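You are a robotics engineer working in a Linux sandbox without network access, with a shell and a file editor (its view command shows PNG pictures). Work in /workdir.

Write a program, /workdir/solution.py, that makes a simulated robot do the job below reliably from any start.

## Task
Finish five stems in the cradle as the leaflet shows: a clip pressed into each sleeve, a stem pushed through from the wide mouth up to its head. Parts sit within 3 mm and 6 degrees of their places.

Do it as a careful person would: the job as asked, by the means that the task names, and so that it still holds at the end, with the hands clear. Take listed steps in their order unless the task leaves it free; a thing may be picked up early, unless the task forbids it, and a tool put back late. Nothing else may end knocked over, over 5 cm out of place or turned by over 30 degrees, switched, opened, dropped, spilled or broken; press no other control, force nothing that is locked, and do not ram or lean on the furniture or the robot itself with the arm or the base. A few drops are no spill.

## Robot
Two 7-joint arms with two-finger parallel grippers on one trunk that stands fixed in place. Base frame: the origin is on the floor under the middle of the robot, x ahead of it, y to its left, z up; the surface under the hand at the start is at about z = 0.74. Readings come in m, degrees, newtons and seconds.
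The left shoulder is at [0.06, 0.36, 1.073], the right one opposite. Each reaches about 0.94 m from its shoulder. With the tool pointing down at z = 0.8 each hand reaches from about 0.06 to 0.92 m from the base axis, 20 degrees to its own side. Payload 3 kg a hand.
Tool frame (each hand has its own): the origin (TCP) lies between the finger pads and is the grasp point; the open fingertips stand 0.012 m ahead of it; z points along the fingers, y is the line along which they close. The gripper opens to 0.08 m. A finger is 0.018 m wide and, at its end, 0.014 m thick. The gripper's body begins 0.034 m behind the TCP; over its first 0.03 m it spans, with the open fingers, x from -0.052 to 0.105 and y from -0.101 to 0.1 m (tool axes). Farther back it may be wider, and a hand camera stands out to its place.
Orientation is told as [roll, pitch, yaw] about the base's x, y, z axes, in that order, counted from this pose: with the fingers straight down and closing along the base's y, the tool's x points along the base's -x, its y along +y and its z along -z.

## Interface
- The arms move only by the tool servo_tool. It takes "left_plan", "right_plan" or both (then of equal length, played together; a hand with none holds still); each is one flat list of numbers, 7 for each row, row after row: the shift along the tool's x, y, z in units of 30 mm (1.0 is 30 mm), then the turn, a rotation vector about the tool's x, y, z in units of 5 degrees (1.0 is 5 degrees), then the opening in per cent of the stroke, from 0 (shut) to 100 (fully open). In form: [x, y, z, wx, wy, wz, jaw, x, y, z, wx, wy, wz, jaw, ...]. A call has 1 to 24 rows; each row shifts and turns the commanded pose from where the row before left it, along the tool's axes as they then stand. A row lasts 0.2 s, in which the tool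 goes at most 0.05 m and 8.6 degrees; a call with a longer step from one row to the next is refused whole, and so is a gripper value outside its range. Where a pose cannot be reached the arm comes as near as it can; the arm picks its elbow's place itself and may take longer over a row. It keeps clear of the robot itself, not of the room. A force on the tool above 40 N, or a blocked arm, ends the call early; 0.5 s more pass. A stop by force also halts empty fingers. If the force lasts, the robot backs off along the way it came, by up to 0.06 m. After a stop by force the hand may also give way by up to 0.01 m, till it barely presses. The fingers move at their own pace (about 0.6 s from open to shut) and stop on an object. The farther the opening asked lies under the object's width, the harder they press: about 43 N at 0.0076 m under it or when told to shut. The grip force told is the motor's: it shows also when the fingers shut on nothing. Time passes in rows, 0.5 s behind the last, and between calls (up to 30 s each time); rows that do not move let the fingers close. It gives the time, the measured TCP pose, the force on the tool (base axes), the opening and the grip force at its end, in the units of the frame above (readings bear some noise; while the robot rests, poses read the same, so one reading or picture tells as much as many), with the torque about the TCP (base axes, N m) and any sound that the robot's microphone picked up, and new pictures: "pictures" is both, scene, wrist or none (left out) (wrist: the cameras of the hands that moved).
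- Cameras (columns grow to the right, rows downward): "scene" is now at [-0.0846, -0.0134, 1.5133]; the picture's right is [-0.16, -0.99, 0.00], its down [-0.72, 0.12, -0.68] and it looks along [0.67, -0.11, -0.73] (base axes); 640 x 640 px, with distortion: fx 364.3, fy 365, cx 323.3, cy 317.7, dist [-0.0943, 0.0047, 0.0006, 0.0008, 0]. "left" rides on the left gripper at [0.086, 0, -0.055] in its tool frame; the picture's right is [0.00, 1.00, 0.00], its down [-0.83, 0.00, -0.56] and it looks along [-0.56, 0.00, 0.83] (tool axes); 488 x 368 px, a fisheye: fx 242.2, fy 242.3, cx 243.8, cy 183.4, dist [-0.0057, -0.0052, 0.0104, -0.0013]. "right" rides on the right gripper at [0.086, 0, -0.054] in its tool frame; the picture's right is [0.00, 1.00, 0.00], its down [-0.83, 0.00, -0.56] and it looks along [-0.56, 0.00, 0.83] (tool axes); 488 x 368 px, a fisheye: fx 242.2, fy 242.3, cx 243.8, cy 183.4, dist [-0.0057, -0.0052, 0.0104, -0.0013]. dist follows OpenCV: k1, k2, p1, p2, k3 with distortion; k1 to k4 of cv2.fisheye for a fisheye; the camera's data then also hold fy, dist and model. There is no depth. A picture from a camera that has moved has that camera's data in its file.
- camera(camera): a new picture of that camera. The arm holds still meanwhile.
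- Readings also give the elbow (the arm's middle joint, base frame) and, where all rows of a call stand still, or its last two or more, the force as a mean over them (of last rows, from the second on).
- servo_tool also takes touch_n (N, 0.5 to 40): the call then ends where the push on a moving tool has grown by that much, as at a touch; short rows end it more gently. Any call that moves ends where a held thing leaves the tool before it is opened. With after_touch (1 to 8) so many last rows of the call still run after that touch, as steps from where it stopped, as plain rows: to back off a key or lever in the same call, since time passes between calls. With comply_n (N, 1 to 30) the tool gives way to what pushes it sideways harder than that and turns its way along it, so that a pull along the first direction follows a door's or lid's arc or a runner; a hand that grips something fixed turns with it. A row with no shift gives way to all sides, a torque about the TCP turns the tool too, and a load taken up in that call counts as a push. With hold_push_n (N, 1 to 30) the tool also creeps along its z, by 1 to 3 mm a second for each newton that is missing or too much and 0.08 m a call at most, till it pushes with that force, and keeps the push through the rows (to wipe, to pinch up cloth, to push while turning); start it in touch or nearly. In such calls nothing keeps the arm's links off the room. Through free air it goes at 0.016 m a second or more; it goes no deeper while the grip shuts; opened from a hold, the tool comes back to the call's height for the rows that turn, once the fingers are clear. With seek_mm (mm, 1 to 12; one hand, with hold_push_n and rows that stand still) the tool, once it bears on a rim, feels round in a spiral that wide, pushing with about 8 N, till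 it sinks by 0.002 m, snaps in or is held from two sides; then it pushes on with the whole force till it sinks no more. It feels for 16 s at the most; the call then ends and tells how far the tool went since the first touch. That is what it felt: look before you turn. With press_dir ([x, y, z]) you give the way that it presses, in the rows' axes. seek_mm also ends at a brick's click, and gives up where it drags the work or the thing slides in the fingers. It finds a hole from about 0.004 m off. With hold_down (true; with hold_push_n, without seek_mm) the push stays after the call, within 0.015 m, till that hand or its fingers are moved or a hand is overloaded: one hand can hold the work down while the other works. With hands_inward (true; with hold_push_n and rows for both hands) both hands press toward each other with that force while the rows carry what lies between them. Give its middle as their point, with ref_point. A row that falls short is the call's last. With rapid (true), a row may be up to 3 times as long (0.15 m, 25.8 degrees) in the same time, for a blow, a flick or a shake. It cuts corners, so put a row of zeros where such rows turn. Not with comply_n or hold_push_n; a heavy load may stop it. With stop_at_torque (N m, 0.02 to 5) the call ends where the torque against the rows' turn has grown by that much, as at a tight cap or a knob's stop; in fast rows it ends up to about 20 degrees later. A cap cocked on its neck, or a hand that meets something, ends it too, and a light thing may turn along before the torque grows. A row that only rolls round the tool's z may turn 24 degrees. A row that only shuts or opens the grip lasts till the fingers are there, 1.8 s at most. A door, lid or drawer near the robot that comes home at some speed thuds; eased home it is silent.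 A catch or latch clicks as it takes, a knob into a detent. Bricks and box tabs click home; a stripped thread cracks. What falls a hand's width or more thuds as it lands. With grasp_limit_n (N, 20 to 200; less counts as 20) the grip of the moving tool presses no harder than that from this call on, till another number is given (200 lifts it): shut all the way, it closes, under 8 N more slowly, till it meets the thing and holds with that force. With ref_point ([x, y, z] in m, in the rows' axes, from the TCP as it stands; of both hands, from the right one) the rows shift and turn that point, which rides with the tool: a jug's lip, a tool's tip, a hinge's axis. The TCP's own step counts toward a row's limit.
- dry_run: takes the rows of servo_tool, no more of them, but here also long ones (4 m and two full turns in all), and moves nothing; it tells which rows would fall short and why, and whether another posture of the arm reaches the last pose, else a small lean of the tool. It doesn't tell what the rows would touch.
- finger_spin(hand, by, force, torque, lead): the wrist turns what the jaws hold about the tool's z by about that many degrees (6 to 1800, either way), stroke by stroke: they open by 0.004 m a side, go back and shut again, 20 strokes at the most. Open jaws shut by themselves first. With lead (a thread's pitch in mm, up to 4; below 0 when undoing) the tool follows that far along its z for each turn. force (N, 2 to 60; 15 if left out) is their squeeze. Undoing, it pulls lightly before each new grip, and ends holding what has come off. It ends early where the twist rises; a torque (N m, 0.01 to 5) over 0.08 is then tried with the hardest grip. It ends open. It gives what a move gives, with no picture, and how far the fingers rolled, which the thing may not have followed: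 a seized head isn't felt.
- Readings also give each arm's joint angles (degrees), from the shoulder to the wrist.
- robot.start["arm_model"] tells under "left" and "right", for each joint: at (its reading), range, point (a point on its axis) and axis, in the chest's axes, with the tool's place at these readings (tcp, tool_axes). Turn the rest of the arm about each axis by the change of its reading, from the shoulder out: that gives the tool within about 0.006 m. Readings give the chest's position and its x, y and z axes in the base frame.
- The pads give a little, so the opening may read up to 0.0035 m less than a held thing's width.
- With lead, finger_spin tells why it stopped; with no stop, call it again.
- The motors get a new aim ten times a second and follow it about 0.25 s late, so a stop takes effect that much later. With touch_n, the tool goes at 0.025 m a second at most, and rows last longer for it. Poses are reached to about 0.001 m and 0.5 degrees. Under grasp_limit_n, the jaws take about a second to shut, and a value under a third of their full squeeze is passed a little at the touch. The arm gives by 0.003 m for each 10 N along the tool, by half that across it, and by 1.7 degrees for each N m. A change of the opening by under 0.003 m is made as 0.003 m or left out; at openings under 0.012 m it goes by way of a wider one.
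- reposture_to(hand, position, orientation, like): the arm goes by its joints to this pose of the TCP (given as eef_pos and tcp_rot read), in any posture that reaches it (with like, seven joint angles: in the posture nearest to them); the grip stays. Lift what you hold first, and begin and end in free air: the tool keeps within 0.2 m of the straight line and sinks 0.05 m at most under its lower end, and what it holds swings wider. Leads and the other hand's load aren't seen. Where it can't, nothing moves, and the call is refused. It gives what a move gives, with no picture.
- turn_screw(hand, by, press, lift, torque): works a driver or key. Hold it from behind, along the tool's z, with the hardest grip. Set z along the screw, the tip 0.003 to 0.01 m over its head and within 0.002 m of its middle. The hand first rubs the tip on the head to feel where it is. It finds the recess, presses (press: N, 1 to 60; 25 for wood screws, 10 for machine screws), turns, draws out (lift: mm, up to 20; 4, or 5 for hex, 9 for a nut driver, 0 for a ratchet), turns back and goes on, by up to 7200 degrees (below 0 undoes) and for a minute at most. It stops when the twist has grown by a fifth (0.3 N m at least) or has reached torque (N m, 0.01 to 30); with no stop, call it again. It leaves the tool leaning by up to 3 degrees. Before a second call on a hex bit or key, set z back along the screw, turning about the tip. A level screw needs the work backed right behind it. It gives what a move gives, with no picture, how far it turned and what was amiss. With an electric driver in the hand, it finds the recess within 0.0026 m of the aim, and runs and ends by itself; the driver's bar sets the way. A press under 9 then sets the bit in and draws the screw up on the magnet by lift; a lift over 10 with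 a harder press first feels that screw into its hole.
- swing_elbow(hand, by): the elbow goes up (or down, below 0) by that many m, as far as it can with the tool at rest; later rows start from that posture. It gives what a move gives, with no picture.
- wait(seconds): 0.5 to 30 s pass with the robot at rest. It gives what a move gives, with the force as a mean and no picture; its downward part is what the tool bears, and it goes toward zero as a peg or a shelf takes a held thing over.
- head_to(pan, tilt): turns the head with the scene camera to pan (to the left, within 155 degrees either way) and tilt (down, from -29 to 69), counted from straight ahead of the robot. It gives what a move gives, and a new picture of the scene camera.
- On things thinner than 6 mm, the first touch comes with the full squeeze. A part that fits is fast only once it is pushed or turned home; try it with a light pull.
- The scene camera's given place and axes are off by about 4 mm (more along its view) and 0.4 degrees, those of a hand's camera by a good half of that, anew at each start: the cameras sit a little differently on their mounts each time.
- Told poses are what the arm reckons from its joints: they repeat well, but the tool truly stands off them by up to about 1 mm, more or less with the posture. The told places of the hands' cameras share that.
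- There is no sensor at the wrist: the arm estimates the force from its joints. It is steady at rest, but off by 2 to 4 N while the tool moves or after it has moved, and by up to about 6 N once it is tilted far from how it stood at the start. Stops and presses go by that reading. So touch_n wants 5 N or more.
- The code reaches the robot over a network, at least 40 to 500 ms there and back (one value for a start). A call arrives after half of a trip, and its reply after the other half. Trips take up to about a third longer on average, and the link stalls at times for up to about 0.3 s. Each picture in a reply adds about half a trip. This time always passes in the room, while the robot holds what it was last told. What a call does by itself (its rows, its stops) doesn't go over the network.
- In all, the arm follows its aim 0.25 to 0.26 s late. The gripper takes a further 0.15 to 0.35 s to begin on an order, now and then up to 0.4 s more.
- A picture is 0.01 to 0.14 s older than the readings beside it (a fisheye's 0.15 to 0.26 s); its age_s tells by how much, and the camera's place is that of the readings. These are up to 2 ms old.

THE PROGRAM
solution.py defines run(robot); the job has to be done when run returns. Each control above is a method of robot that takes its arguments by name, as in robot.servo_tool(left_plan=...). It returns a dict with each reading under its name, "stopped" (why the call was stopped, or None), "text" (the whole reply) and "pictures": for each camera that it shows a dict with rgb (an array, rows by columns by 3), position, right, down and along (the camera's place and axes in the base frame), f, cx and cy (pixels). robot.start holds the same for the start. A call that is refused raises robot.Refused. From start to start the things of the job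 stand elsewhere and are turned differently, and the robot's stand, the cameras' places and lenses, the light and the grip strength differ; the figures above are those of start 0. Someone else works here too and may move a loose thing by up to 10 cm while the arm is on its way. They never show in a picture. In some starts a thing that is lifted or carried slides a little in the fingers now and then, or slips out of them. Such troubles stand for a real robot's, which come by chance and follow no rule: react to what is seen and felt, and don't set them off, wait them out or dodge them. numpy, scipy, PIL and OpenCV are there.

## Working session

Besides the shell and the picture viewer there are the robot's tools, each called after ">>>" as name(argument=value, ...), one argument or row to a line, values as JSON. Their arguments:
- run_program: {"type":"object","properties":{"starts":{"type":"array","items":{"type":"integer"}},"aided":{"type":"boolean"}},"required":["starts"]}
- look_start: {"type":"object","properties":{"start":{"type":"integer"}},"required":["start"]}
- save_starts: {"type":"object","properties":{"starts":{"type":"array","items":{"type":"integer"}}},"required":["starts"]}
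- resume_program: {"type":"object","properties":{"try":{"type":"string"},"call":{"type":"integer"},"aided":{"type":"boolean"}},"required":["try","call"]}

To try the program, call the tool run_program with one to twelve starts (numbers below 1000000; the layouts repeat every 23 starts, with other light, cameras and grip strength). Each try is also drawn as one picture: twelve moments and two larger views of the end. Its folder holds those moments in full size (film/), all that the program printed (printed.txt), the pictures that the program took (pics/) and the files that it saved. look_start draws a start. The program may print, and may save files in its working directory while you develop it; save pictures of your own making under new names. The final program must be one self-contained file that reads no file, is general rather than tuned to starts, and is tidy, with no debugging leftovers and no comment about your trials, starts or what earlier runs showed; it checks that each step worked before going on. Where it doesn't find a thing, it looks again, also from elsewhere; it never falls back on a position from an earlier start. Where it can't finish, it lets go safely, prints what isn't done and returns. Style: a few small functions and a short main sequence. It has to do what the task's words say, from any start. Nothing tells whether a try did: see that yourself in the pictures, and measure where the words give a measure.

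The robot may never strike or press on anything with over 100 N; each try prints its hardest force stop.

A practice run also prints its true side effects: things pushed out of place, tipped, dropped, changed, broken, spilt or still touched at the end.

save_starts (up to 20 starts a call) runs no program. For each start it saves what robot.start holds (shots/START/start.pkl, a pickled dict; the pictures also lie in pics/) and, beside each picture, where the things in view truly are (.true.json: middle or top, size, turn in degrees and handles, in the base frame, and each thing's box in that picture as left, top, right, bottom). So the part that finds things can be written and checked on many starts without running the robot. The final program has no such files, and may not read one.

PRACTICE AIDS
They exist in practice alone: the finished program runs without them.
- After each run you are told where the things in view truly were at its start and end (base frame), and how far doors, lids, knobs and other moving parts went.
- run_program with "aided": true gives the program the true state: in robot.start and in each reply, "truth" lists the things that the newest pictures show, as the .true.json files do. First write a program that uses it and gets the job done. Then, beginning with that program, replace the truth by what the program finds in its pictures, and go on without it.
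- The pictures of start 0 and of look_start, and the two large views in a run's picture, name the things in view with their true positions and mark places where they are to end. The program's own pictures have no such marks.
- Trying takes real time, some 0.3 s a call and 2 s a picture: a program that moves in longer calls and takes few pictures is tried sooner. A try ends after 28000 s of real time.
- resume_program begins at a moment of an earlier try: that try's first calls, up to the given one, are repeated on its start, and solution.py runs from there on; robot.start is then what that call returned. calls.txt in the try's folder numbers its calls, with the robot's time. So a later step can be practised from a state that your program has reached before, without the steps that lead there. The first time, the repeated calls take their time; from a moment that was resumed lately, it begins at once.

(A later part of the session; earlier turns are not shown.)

```bash
cd /workdir; wc -l src/*.py; cat build.sh; cat tmp/f.sh; cat sub.py; cat src/a_geometry.py src/b_vision.py
```

```text
   123 src/a_geometry.py
   135 src/b_vision.py
   127 src/base.py
   127 src/base_old.py
   330 src/c_find.py
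   119 src/d_arms.py
   233 src/e_plan.py
   112 src/f_job.py
   179 src/g_steps.py
   352 src/h_stems.py
    40 src/i_main.py
    45 src/survey_exp.py
    17 src/x1.py
    14 src/x2.py
    11 src/x3.py
    19 src/x4.py
    35 src/x5.py
   135 src/z_dev.py
  2153 total
#!/bin/bash
# build.sh [dev files...]
cd /workdir; cat src/a_geometry.py src/b_vision.py src/c_find.py src/d_arms.py src/e_plan.py src/f_job.py $(ls src/g_*.py src/h_*.py src/i_*.py 2>/dev/null) "$@" > solution.py; python -c "import solution" && wc -l solution.py
f () 
{ 
    awk -v a=$2 -v b=$3 '{n=substr($1,2)+0; if(n>=a&&n<=b)print}' runs/$1/notes.txt | sed 's/J \[[^]]*\]//' | cut -c1-200
}
g () 
{ 
    grep "##" runs/$1/notes.txt | awk -v a=$2 -v b=$3 '{n=substr($1,2)+0; if(n>=a&&n<=b)print}' | cut -c1-170
}
def sub(f,a,b,n=1):
    f='src/'+f if not f.startswith('src/') else f
    s=open(f).read(); assert a in s,(f,a); open(f,'w').write(s.replace(a,b) if n==0 else s.replace(a,b,n))
def between(f,a,b,new):
    f='src/'+f if not f.startswith('src/') else f; s=open(f).read(); i=s.index(a); j=s.index(b,i) if b else len(s); open(f,'w').write(s[:i]+new+s[j:])
import contextlib
import itertools
from dataclasses import dataclass, replace

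import cv2
import numpy as np
from scipy.ndimage import distance_transform_edt, maximum_filter, minimum_filter
from scipy.spatial.transform import Rotation

UP = np.array([0.0, 0.0, 1.0])
FINGERS_DOWN = np.diag([-1.0, 1.0, -1.0])
TABLE = 740.0


# ---------------------------------------------------------------- geometry

def turn(axes, angles):
    return Rotation.from_euler(axes, angles, degrees=True).as_matrix()


def attitude(angles):
    """Tool axes for (yaw, lean, roll). A positive lean raises the camera's side of the hand."""
    return turn('ZXY', np.asarray(angles, float)[..., [0, 2, 1]]) @ FINGERS_DOWN


def angles_of(axes, rough_yaw):
    yaw, roll, lean = Rotation.from_matrix(axes @ FINGERS_DOWN).as_euler('ZXY', degrees=True)
    return np.array([rough_yaw + wrap(yaw - rough_yaw), lean, roll])


def unit(vector):
    return vector / np.linalg.norm(vector, axis=-1, keepdims=True)


def wrap(angle):
    return (angle + 180) % 360 - 180


def bearing(vector):
    return np.degrees(np.arctan2(vector[..., 1], vector[..., 0]))


def heading(yaw):
    return np.stack([np.cos(np.radians(yaw)), np.sin(np.radians(yaw)), np.zeros_like(yaw)], axis=-1)


def apart(a, b):
    """The distance between places as seen from above."""
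    return np.linalg.norm(np.subtract(a, b)[..., :2], axis=-1)


def grid(*ranges):
    """Every combination of the values, one in each row."""
    return np.array(list(itertools.product(*ranges)), float)


def rod(start, end, radius):
    """The corners of a cylinder along x."""
    ring = [heading(a)[:2] * radius for a in range(0, 360, 20)]
    return np.array([[x, y, z] for x in (start, end) for y, z in ring])


@dataclass(eq=False)
class Thing:
    """A part or fixture: where its origin is, and where its x axis points."""
    kind: str
    p: np.ndarray
    yaw: float
    score: float = 0.0

    def at(self, points):
        return self.p + np.asarray(points, float) @ turn('z', self.yaw).T

    def local(self, points):
        return (points - self.p) @ turn('z', self.yaw)


# ---------------------------------------------------------------- the parts and the cradle

SHAPES = {
    'sleeve': [rod(-34, -8, 8), rod(-8, 34, 7.4), grid((-5.5, 9.5), (-5.5, 5.5), (0, 8.5))]
              + [grid((x - 0.9, x + 0.9), (-11.5, 11.5), (-1.5, 0.5)) for x in (-8.4, 10.6, 15.2)],
    'clip': [grid((-5.8, 5.8), (-3.8, 3.8), (-2.5, 2.5))],
    'clip face down': [grid((-5.8, 5.8), (-3.8, 3.8), (-2.5, 2.5))],
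    'clip on its side': [grid((-5.8, 5.8), (-2.5, 2.5), (-3.8, 3.8))],
    'clip on its end': [grid((-3.8, 3.8), (-2.5, 2.5), (-5.8, 5.8))],
    'stem': [grid((0, 15), (-5.75, 5.75), (-4, 4)), rod(15, 26, 4), rod(26, 203, 3.25)],
    'shaft': [rod(-60, 60, 3.25)],
    'tip': [rod(0, 9, 2.7), rod(9, 15, 1.6), rod(15, 22, 2.5)],
    'bar': [grid((-90, 90), (-18, 18), (0, 4)), grid((-90, 90), (-5, 5), (0, 12))],
}
STRIP = (38.0, 112.5)
CRADLE_BLOCKS = [((-116, 116), (-41, 149), 8), ((-113, 113), (-38, 38), 30), ((-113, 113), (112.5, 132), 27),
                 ((-107, 107), (-33, -22), 38), ((-107, 107), (22, 33), 38)]
SEAT_HEIGHT, POSTS, REST_HEIGHT = TABLE + 35.5, TABLE + 38, TABLE + 15
MAP_X, MAP_Y = np.arange(400, 1060), np.arange(-660, 700)


def on_block(part):
    return part.p[2] > TABLE + 30


def pocket_of(sleeve):
    return Thing('clip', sleeve.at([1.9, 0, 10]), sleeve.yaw)


def stem_in(sleeve, short=0, higher=0):
    """A stem on a sleeve's axis, short of home by so much."""
    return Thing('stem', sleeve.at([-49.5 - short, 0, higher]), sleeve.yaw)


@dataclass(eq=False)
class Station:
    """A seat of the cradle, and what has been put together in it."""
    seat: Thing
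    sleeve: Thing = None
    clip: bool = False
    stem: bool = False

    def parts(self):
        if not self.sleeve:
            return []
        return [self.sleeve] + [pocket_of(self.sleeve)] * self.clip + [stem_in(self.sleeve)] * self.stem


# ---------------------------------------------------------------- pictures

PAD_BIAS = np.array([3.05, -0.03, -2.01])


def finger_solids(gap):
    """Pads and links of both fingers, in the tool's axes."""
    sections = [(12, 0, 14), (-6, 0, 15), (-20, 12, 28), (-34, 12, 28)]
    rings = [grid((-9, 9), (gap / 2 + inner, gap / 2 + outer), [z]) for z, inner, outer in sections]
    return [np.vstack(pair) * [1, side, 1] for pair in zip(rings, rings[1:]) for side in (1, -1)]


def sample(image, pixels):
    flat = np.asarray(pixels, np.float32).reshape(-1, pixels.shape[-2], 2)
    values = cv2.remap(image, flat, None, cv2.INTER_LINEAR, borderMode=cv2.BORDER_REPLICATE)
    return values.reshape(pixels.shape[:-1] + image.shape[2:])


def blur(image, sigma):
    return cv2.GaussianBlur(image, (0, 0), sigma)


def camera_pose(picture):
    return np.array(picture['position']) * 1000, np.array([picture[key] for key in ('right', 'down', 'along')])


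class View:
    """A hand camera's picture, with the pose of the hand that took it."""

    def __init__(self, picture, hand, tcp):
        self.picture, self.hand, self.tcp, self.gap = picture, hand, tcp, hand.gap
        self.axes = camera_pose(picture)[1]
        self.tool_axes = self.axes.T @ hand.camera_axes
        self.place = tcp + self.tool_axes @ hand.camera_place
        self.focal = np.array([picture['f'], picture['fy']])
        self.centre = np.array([picture['cx'], picture['cy']])
        self.lens = np.r_[picture['dist'][::-1], 1.0]
        self.colour = np.log(blur(picture['rgb'].astype(np.float32), 0.5) + 10)
        self.light = self.colour.max(axis=2)
        self.warmth = self.colour[..., 0] - self.colour[..., 2]
        self.unblack = self.light + 0.6 * np.abs(self.warmth - 0.1)
        self.unlike_stem = -self.colour[..., 1] - np.minimum(self.colour[..., 1] - self.colour[..., 0], 0)
        self.free = self.free_of_hand()

    def project(self, points):
        d = (points - self.place) @ self.axes.T
        radius = np.hypot(d[..., 0], d[..., 1]) + 1e-9
        angle = np.arctan2(radius, d[..., 2])
        scale = angle * np.polyval(self.lens, angle ** 2) / radius
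        return d[..., :2] * scale[..., None] * self.focal + self.centre

    def from_tool(self, points):
        return self.tcp + points @ self.tool_axes.T

    def free_of_hand(self):
        mask = np.zeros(self.light.shape, np.uint8)
        cv2.circle(mask, self.centre.astype(int).tolist(), int(self.focal[0]), 1, -1)
        mask[[0, -1]] = 0
        body = [grid((-21, 21), (y, y + 20), (-34, -60)) for y in range(-100, 100, 20)]
        for solid in finger_solids(self.gap) + body:
            hull = cv2.convexHull(self.project(self.from_tool(solid)).round().astype(np.int32))
            cv2.fillConvexPoly(mask, hull, 0)
        return cv2.erode(mask, np.ones((3, 3)))

    def shows(self, points):
        return sample(self.free, self.project(points)) > 0

    def outline(self, solids, spacing):
        """Visible points on the outline of convex solids, and the outward normals in the picture."""
        pixels = [self.project(solid).astype(np.float32) for solid in solids]
        hulls = [cv2.convexHull(corners, returnPoints=False).ravel() for corners in pixels]
        points, normals = [], []
        for solid, corners, hull in zip(solids, pixels, hulls):
            for a, b in zip(hull, np.roll(hull, -1)):
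                count = max(round(np.linalg.norm(solid[b] - solid[a]) / spacing), 1)
                along = corners[b] - corners[a]
                if np.linalg.norm(along) > 0.8:
                    points += list(solid[a] + np.outer((np.arange(count) + 0.5) / count, solid[b] - solid[a]))
                    normals += [np.array([along[1], -along[0]]) / np.linalg.norm(along)] * count
        points, normals = np.array(points), np.array(normals)
        beside = self.project(points) + normals
        keep = self.shows(points)
        for corners, hull in zip(pixels, hulls):
            keep &= [cv2.pointPolygonTest(corners[hull], pixel, False) < 0 for pixel in beside.tolist()]
        return points[keep], normals[keep]

    def align(self, image, points, normals, motions, reach):
        """How far along each motion the edges fit the image's outward rises best, and how well."""
        if len(points) < 6:
            return np.zeros(len(motions)), 0.0
        motions = np.array([np.broadcast_to(motion, points.shape) for motion in motions])
        per_pixel = 1 / np.linalg.norm(self.project(points + motions) - self.project(points), axis=2).mean(axis=1)
        counts = np.ceil(np.divide(reach, 1.5 * per_pixel))
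        stages = [(grid(*[np.arange(-n, n + 1) for n in counts]) * 1.5, 1.2, 1.8)]
        stages += [(grid(*[range(-2, 3) if n else [0] for n in counts]) * step, 0.6, 1.1) for step in (0.6, 0.25, 0.1)]
        best = np.zeros(len(motions))
        for steps, sigma, width in stages:
            trials, smooth = best + steps * per_pixel, blur(image, sigma)
            pixels = self.project(points + np.tensordot(trials, motions, 1))
            rise = sample(smooth, pixels + normals * width) - sample(smooth, pixels - normals * width)
            scores = np.tanh(rise / 0.6).mean(axis=1)
            best = trials[scores.argmax()]
        return best, scores.max()

    def slide(self, image, thing, points, normals, reach):
        """The thing, shifted and turned on its level to where its edges fit best."""
        motions = [heading(thing.yaw), heading(thing.yaw + 90), np.cross(UP, points - thing.p) * np.pi / 180]
        (x, y, spin), score = self.align(image, points, normals, motions, reach)
        return replace(thing, p=thing.at([x, y, 0]), yaw=wrap(thing.yaw + spin), score=score)

    def fit(self, thing, reach, image=None):
        """Fits the outline of a thing that is lower in the image than its ground: by default, blacker."""
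        solids = [thing.at(solid) for solid in SHAPES[thing.kind]]
        return self.slide(self.unblack if image is None else image, thing, *self.outline(solids, 1.0), reach)


def camera_offset(view):
    """How far the camera sits from its given place, from the edges of the open pads."""
    points, outward = [], []
    for side in (1, -1):
        edges = [((8, 8.1, -5), (7.9, 8.1, 9.9), (0, 1, 0)), ((-8, 6.9, -5), (8, 6.7, -5), (0, 1, 0)),
                 ((-8, 1, -5), (-8, 6.9, -5), (0, 0, -1)), ((7.9, 2, 9.9), (7.9, 8.1, 9.9), (0, 0, 1))]
        for start, end, away in edges:
            line = (np.linspace(start, end, 16)[2:-2] + [0, view.gap / 2, 0]) * [1, side, 1]
            pixels = view.project(view.from_tool(line))
            normal = np.gradient(pixels, axis=0)[:, ::-1] * [1, -1]
            beyond = view.project(view.from_tool(line + np.multiply(away, [1, side, 1]) * 0.1)) - pixels
            normal *= np.sign((normal * beyond).sum(axis=1, keepdims=True))
            points.append(line + PAD_BIAS)
            outward.append(normal / np.linalg.norm(normal, axis=1, keepdims=True))
    shift, score = view.align(view.light, view.from_tool(np.vstack(points)), np.vstack(outward),
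                              view.tool_axes.T, [7, 6, 7])
    return -shift, score
```

```bash
cd /workdir; cat src/c_find.py
```

```text
# ---------------------------------------------------------------- finding things

def level(xs, ys, z):
    return np.stack(np.broadcast_arrays(xs[:, None], ys[None, :], z), axis=-1).astype(float)


def from_above(view, image, places):
    """The image's values at these places, and which of them the camera sees steeply enough."""
    pixels = view.project(places)
    steep = apart(places, view.place) < 1.3 * (view.place[2] - places[..., 2])
    return sample(image, pixels), (sample(view.free, pixels) > 0) & steep


def around(view, z):
    return level(*[np.arange(middle - 240, middle + 240, 2.0) for middle in view.place[:2]], z)


def shifted(image, by):
    return cv2.warpAffine(image, np.float32([[1, 0, -by[1]], [0, 1, -by[0]]]), image.shape[::-1],
                          borderMode=cv2.BORDER_REPLICATE)


def peaks(strength, valid, spacing, least):
    found = np.argwhere((strength == maximum_filter(strength, spacing)) & (strength > least) & valid)
    return sorted(map(tuple, found), key=lambda cell: -strength[cell])


def dark_lines(image, length, flank, step):
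    """For each cell: how much darker than both its flanks a line through it is, and its direction."""
    yaws, answers = np.arange(0, 180, step), []
    for yaw in yaws:
        kernel = np.zeros((length + 1, length + 1), np.uint8)
        ends = [(8 * length * (1 + side * heading(yaw)[1::-1])).astype(int).tolist() for side in (1, -1)]
        cv2.line(kernel, *ends, 255, 1, cv2.LINE_AA, 4)
        line = cv2.filter2D(image, -1, kernel / kernel.sum())
        answers.append(np.minimum(*[shifted(line, heading(yaw + side) * flank) for side in (90, -90)]) - line)
    return np.max(answers, axis=0), yaws[np.argmax(answers, axis=0)]


def dark_spots(image, radius):
    """For each cell: how much darker it is than most of a ring round it."""
    ring = np.sort([shifted(image, heading(yaw) * radius) for yaw in np.arange(0, 360, 22.5)], axis=0)
    return ring[2] - image


def share_of_views(views, warmth):
    """The cells of the table's map that most views show to be cooler in colour than this."""
    cool, seen = 0, 0
    for view in views:
        image, valid = from_above(view, view.warmth, level(MAP_X, MAP_Y, TABLE + 4))
        cool, seen = cool + (valid & (image < warmth)), seen + valid
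    return cv2.morphologyEx(np.uint8(cool > 0.4 * seen), cv2.MORPH_CLOSE, np.ones((7, 7)))


def spot_cradle(views):
    """The cradle's rough place, from the broad blue strip between its seats and its rest bar."""
    blue = cv2.morphologyEx(share_of_views(views, -0.2), cv2.MORPH_OPEN, np.ones((25, 25)))
    for contour in cv2.findContours(blue, cv2.RETR_EXTERNAL, cv2.CHAIN_APPROX_NONE)[0]:
        (column, row), sides, angle = cv2.minAreaRect(contour)
        if 200 < max(sides) < 260 and 48 < min(sides) < 120:
            strip = Thing('cradle', np.array([MAP_X[0] + row, MAP_Y[0] + column, TABLE]), (45 - angle) % 90 - 45)
            return replace(strip, p=strip.at([0, -np.mean(STRIP), 0]))
    return None


def fit_cradle(view, cradle):
    """Fits the edges of the blue strip; the camera has to be above the strip."""
    for reach in ([10, 12, 3], [2, 2, 1]):
        strip = cradle.at(grid((-116, 116), STRIP, [8]))
        cradle = view.slide(view.warmth, cradle, *view.outline([strip], 3.0), reach)
    return cradle


def block_shift(view, cradle):
    """How far along the seats this picture shows their block to be from where the cradle is thought to stand."""
    points, normals = view.outline([cradle.at(grid((-113, 113), (-37.6, 38.9), [27]))], 1.0)
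    x, y, _ = cradle.local(points).T
    near, across = (abs(x - cradle.local(view.place)[0]) < 80) & (abs(x) < 112), heading(cradle.yaw + 90)
    image = np.abs(view.warmth - 0.1) - 0.7 * view.colour.min(axis=2)
    (shift, _), score = view.align(image, points[near], normals[near], [across, np.outer(np.sign(y[near]), across)], [4, 1])
    return across * shift * (score > 0.15)


def fit_stem(view, stem, reach, sleeve=None):
    """Fits a stem's outline, save what a sleeve hides; the head's edges are taken closer together, so that they count."""
    points, normals = view.outline([stem.at(solid) for solid in SHAPES['stem']], 0.7)
    keep = (stem.local(points)[:, 0] < 27) | (np.arange(len(points)) % 6 == 0)
    if sleeve:
        keep &= np.abs(sleeve.local(points)[:, 0] - 2) > 38
    return view.slide(view.unlike_stem, stem, points[keep], normals[keep], reach)


def paler(view, stem):
    """Whether what was fitted is of a stem's pale yellow, which the wooden rails of the rest are not."""
    red, green, _ = np.median(sample(view.colour, view.project(stem.at(level(np.arange(30, 150, 4), np.array([-12, 0, 12]), 0)))), axis=0).T
    return (green - red)[1] - (green - red)[::2].min() > 0.14


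def fit_tip(view, shaft):
    """The white tip that is hinged to the end of a shaft."""
    hinge, tips = Thing('tip', shaft.at([63, 0, 0]), shaft.yaw), []
    for bend in range(-84, 85, 12):
        solids = [replace(hinge, yaw=hinge.yaw + bend).at(solid) for solid in SHAPES['tip']]
        tip = view.slide(view.warmth - view.colour[..., 2], hinge, *view.outline(solids, 1.0), [12, 0, 8])
        tips.append(replace(tip, yaw=tip.yaw + bend))
    return max(tips, key=score_of)


def find_stems(view, least=0.57):
    """The stems that lie on the table or on their rest; a stem's origin is the back of its head."""
    places = around(view, REST_HEIGHT)
    dim, valid = from_above(view, blur(view.unlike_stem, 1.0), places)
    yellow = np.abs(from_above(view, blur(view.warmth, 1.0), places)[0] - 0.42) < 0.28
    strength, yaws = dark_lines(np.where(valid, dim, np.median(dim)), 70, 4, 2.5)
    stems = []
    for cell in peaks(strength, valid & yellow, 9, 0.35):
        if not any(covers(stem, places[cell]) for stem in stems):
            line = view.fit(Thing('shaft', places[cell], yaws[cell]), [0, 3, 3], view.unlike_stem)
            ways = [Thing('stem', line.at([-105 * side, 0, 0]), line.yaw + 90 - 90 * side) for side in (1, -1)]
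            stem = fit_stem(view, max((fit_stem(view, way, [70, 0, 0]) for way in ways), key=score_of), [3, 2, 1])
            if stem.score > least and view.shows(stem.at(grid((-5, 20, 60), [0], [0]))).all() and paler(view, stem):
                stems.append(stem)
    return stems


def roll_of(view, stem):
    """By how many eighths of a turn a stem is rolled to its left, from where the dark slot in its head shows."""
    facing = round((90 - bearing(stem.local(view.place)[1:])) / 45)
    contrasts = {facing + 2: 0.15}
    for eighths in (facing - 1, facing, facing + 1):
        face = level(np.arange(1, 10), np.array([-3.75, -1, 0, 1, 3.75]), 3.5) @ turn('x', -45 * eighths).T
        dark = sample(view.unlike_stem, view.project(stem.at(face))).mean(axis=0)
        contrasts[eighths] = dark[1:-1].mean() - max(dark[0], dark[-1])
    return max(contrasts, key=contrasts.get) % 4


def rolled_over(view, sleeve):
    """The side (1 is its left) at which a picture from above shows a sleeve's pocket sticking out; 0 if it is on top."""
    barrel = np.median(sample(view.unblack, view.project(sleeve.at(grid((-16, -14, -12, 19, 21), range(-5, 6), [5])))))
    light = sample(view.unblack, view.project(sleeve.at(level(np.arange(-1, 6), np.array([-12, -8.3, 8.3, 12]), 5)))).mean(axis=0)
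    return (light[[1, 2]] - barrel < 0.3 * (light[[0, 3]] - barrel)) @ [-1, 1]


def find_bar(view):
    """The white bar that may lie among the parts."""
    places = around(view, TABLE + 4)
    image, valid = from_above(view, view.warmth, places)
    strength, yaws = dark_lines(blur(image, 3.0), 80, 13, 6)
    bars = [view.fit(Thing('bar', places[cell] * [1, 1, 0] + TABLE * UP, yaws[cell]), [14, 6, 4], view.warmth)
            for cell in peaks(strength, valid & (np.abs(image - 0.1) < 0.3), 31, 0.25)]
    return [bar for bar in bars if bar.score > 0.3 and view.shows(bar.at(grid((-80, 80), [0], [0]))).all()]


def cover(view, image, clip):
    """The area of a clip's top, weighed by what the image shows there."""
    x, y, z = SHAPES[clip.kind][0].max(axis=0)
    return sample(image, view.project(clip.at(level(np.linspace(-x, x, 25)[1::2], np.linspace(-y, y, 17)[1::2], z)))).mean() * x * y


def fit_clip(view, seen):
    """The shape and pose that best cover the grey patch at which a clip is seen in a close picture."""
    middle, ring = view.project(seen.at(grid(range(-2, 3), range(-2, 3), [2]))), view.project(seen.p + 8.5 * heading(np.arange(0, 360, 10)))
    warmth = np.median(sample(view.warmth, middle))
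    tint = np.abs(view.warmth - warmth)
    edges = tint + np.maximum(view.light, np.percentile(sample(view.light, middle), 60) - 0.1)
    fits = [max((view.fit(Thing(kind, seen.p + rise * UP, yaw), [2.5, 2.5, 15], edges) for yaw in range(0, 180, 30)), key=score_of)
            for kind, rise in (('clip face down', 0), ('clip on its side', 1.3), ('clip on its end', 3.3))]
    unlike = blur(tint + view.light / 6, 0.7)
    own, ground = np.percentile(sample(unlike, middle), 60), np.percentile(sample(unlike, ring), 40)
    grey = np.float32(np.clip((own + ground - 2 * unlike) / max(ground - own, 0.07), -1, 1))
    clip = view.fit(max(fits, key=lambda fit: cover(view, grey, fit)), [0.7, 0.7, 4], edges)
    return clip if abs(warmth - 0.1) < 0.27 else replace(clip, score=0)


def read_clip(view, seen):
    """A clip as a close picture shows it. Its roller shines beyond a dark gap; face up, it has a recess behind that."""
    def light(xs, ys):
        return sample(view.light, view.project(clip.at(level(np.array(xs), np.array(ys), 2)))).mean(axis=1)

    clip, inner, across = fit_clip(view, seen), np.arange(0.5, 2.1, 0.5), np.arange(-1.5, 1.6, 0.5)
    if clip.kind != 'clip face down':
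        return clip
    ahead, behind = [light(way * (inner + 2.25), across).mean() - light(way * inner, across).min() for way in (1, -1)]
    clip.yaw = wrap(clip.yaw + 180 * (behind > ahead))
    rim = (light([-5, -4.5, -4], across).mean() + light(range(-3, 1), [-3, 3]).mean()) / 2
    return replace(clip, kind='clip') if rim - light(range(-3, 0), across).mean() > 0.06 else clip


def covers(part, p):
    corners = np.vstack(SHAPES[part.kind])[:, :2]
    return ((corners.min(axis=0) - 5 < part.local(p)[:2]) & (part.local(p)[:2] < corners.max(axis=0) + 5)).all()


def score_of(thing):
    return thing.score


def cell_of(points):
    return (np.clip(points[..., 0] - MAP_X[0] + 0.5, 0, len(MAP_X) - 1).astype(int),
            np.clip(points[..., 1] - MAP_Y[0] + 0.5, 0, len(MAP_Y) - 1).astype(int))


def paint(heights, corners):
    """Raises a height map to the top of a convex solid."""
    hull = cv2.convexHull(np.int32(cell_of(corners)[::-1]).T.copy())
    mask = cv2.fillConvexPoly(np.zeros(heights.shape, np.uint8), hull, 1)
    heights[mask > 0] = np.maximum(heights[mask > 0], corners[:, 2].max())


class Bench:
    """What is known of the table: the cradle and its stations, the leaflet behind it and the loose things."""

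    def __init__(self):
        self.cradle, self.stations, self.things, self.setbacks = None, [], [], []
        self.fixed = np.full((len(MAP_X), len(MAP_Y)), TABLE, np.float32)
        self.leaflet = self.fixed + np.float32(60 + 1.75 * np.maximum(MAP_X - 900, 0))[:, None]
        self.in_the_way = self.fixed.copy()

    def furnish(self, cradle, views):
        """Maps the cradle, the rest under the stems, and the leaflet."""
        self.cradle, stems = cradle, self.loose('stem')
        self.stations = [Station(Thing('sleeve', cradle.at([x, 0, SEAT_HEIGHT - TABLE]), cradle.yaw + 90)) for x in (90, 45, 0, -45, -90)]
        for xs, ys, top in CRADLE_BLOCKS:
            paint(self.fixed, cradle.at(grid(xs, ys, [top])))
        if stems:
            middle = Thing('rest', np.median([stem.p for stem in stems], axis=0), np.median([stem.yaw for stem in stems]))
            paint(self.fixed, middle.at(grid((55, 175), (-95, 95), [-3])))
        self.in_the_way = maximum_filter(np.where(self.fixed > TABLE + 8, self.fixed + 10, 0), 3)
        pale = share_of_views(views, 0.36) * (maximum_filter(self.fixed, 15) == TABLE)
        pale[MAP_X < cradle.p[0] + 90] = 0
        behind = np.maximum.accumulate(cv2.morphologyEx(pale, cv2.MORPH_OPEN, np.ones((31, 61))), axis=0)
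        behind[MAP_X > cradle.p[0] + 200] = 1
        self.leaflet = np.float32(TABLE + 1.75 * np.cumsum(maximum_filter(behind, (9, 21)), axis=0))

    def seated(self):
        return [part for station in self.stations for part in station.parts()]

    def seat_in(self, view, station):
        """A station's seat, where this picture shows it."""
        return replace(station.seat, p=station.seat.p + block_shift(view, self.cradle))

    def sleeve_in(self, view, station, play):
        """The sleeve that the picture shows lying the right way round between the lips of a seat, if any."""
        seat = self.seat_in(view, station)
        sleeve, reversed_ = [view.fit(replace(seat, yaw=seat.yaw + flip), [6, 5, 6]) for flip in (0, 180)]
        off = np.abs(np.r_[seat.local(sleeve.p)[:2], wrap(sleeve.yaw - seat.yaw)])
        return sleeve if sleeve.score > max(0.4, reversed_.score) and (off < [play, 3, 4]).all() else None

    def floor(self, points):
        return self.fixed[cell_of(points)]

    def open_to(self, view, points):
        """Which points are on the table, and not hidden by the cradle or what is seated in it."""
        rays = [points + (view.place - points) * rise / (view.place[2] - points[..., 2:]) for rise in (0, 10, 20, 30)]
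        x, y = np.moveaxis(self.cradle.local(points)[..., :2], -1, 0)
        return (np.all([self.in_the_way[cell_of(ray)] < ray[..., 2] for ray in rays], axis=0)
                & (self.leaflet[cell_of(points)] == TABLE) & (x > -247) & (y > -420) & (y < 480))

    def resting(self, view, kind, p, yaw):
        """The part that is seen in the direction of p, lying on the table or on the cradle's plate."""
        z = min(self.floor(p), TABLE + 8) - SHAPES[kind][0][:, 2].min() if p[2] < SEAT_HEIGHT else p[2]
        return Thing(kind, view.place + (p - view.place) * (view.place[2] - z) / (view.place[2] - p[2]), yaw)

    def darkness(self, view, z):
        """The picture laid out on the table's level or the seats': places, their light and tint, and which count."""
        places = around(view, z)
        image, valid = from_above(view, blur(view.unblack, 1.0), places)
        tint = 1.5 * np.maximum(np.abs(from_above(view, blur(view.warmth, 1.0), places)[0] - 0.1) - 0.2, 0)
        there = self.open_to(view, places) if z < SEAT_HEIGHT else self.floor(places) > TABLE + 28
        return places, image, tint, minimum_filter(valid, 5) & there

    def dark_parts(self, view):
        """The loose sleeves and clips that a picture from above shows."""
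        seated, found = self.seated(), []
        for z in (SEAT_HEIGHT, TABLE + 5):
            places, image, tint, valid = self.darkness(view, z)
            strength, yaws = dark_lines(blur(image, 1.5), 30, 9, 10)
            for cell in peaks(strength - tint, valid, 15, 0.7):
                if not any(covers(other, places[cell]) for other in seated):
                    rough = view.fit(self.resting(view, 'sleeve', places[cell], yaws[cell]), [14, 5, 10])
                    sleeve = max((view.fit(replace(rough, yaw=rough.yaw + flip), [3, 2, 4]) for flip in (0, 180)), key=score_of)
                    if sleeve.score > 0.45 and not any(covers(other, sleeve.p) for other in found):
                        found.append(sleeve)
        strength = dark_spots(blur(image, 0.7), 5.5) - tint
        for cell in peaks(strength, valid, 7, 0.55):
            clip = replace(self.resting(view, 'clip', places[cell], 0), score=strength[cell] / 2.5)
            if not any(covers(other, clip.p) for other in found):
                found.append(clip)
        return found

    def stems(self, view, least=0.57):
        """The loose stems that a picture from above shows."""
        return [stem for stem in find_stems(view, least)
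                if (np.abs(self.cradle.local(stem.at([100, 0, 0]))[:2] - [0, 75]) > [130, 95]).any()]

    def loose(self, kind):
        return [thing for thing in self.things if thing.kind.startswith(kind)]

    def doubt(self, part):
        """How often something has been tried in vain where the part lies."""
        return sum(apart(place, part.p) < 15 for place in self.setbacks)

    def promise(self, part):
        return part.score + on_block(part) - 0.4 * self.doubt(part)

    def note(self, sightings):
        """Each sighting takes the place of what was thought to lie there."""
        for new in sorted(sightings, key=score_of):
            middle = new.at(np.vstack(SHAPES[new.kind]).mean(axis=0))
            self.things = [old for old in self.things if old.kind[:4] != new.kind[:4] or not covers(old, middle)] + [new]
        self.things = [thing for thing in self.things if thing.kind != 'clip'
                       or not any(covers(sleeve, thing.p) for sleeve in self.loose('sleeve'))]

    def heights(self, without=None):
        """The height of everything that a hand could run into."""
        heights = np.maximum(self.fixed, self.leaflet)
        for thing in self.things + self.seated():
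            for solid in SHAPES[thing.kind] * (thing is not without):
                paint(heights, thing.at(solid))
        return heights

    def free_spots(self, part):
        """Places on the table with room to set this part down and take it again."""
        spots = grid(np.arange(570, 780, 20), self.cradle.p[1] + np.arange(-120, 390, 20), [TABLE])
        room = distance_transform_edt(self.heights(part) == TABLE)[cell_of(spots)]
        spots, room = spots[room > 22 + SHAPES[part.kind][0].max()], room[room > 22 + SHAPES[part.kind][0].max()]
        effort = apart(spots, [600, 100, 0]) - 4 * np.minimum(room, 60)
        return spots[np.argsort(effort)] - SHAPES[part.kind][0][:, 2].min() * UP
```

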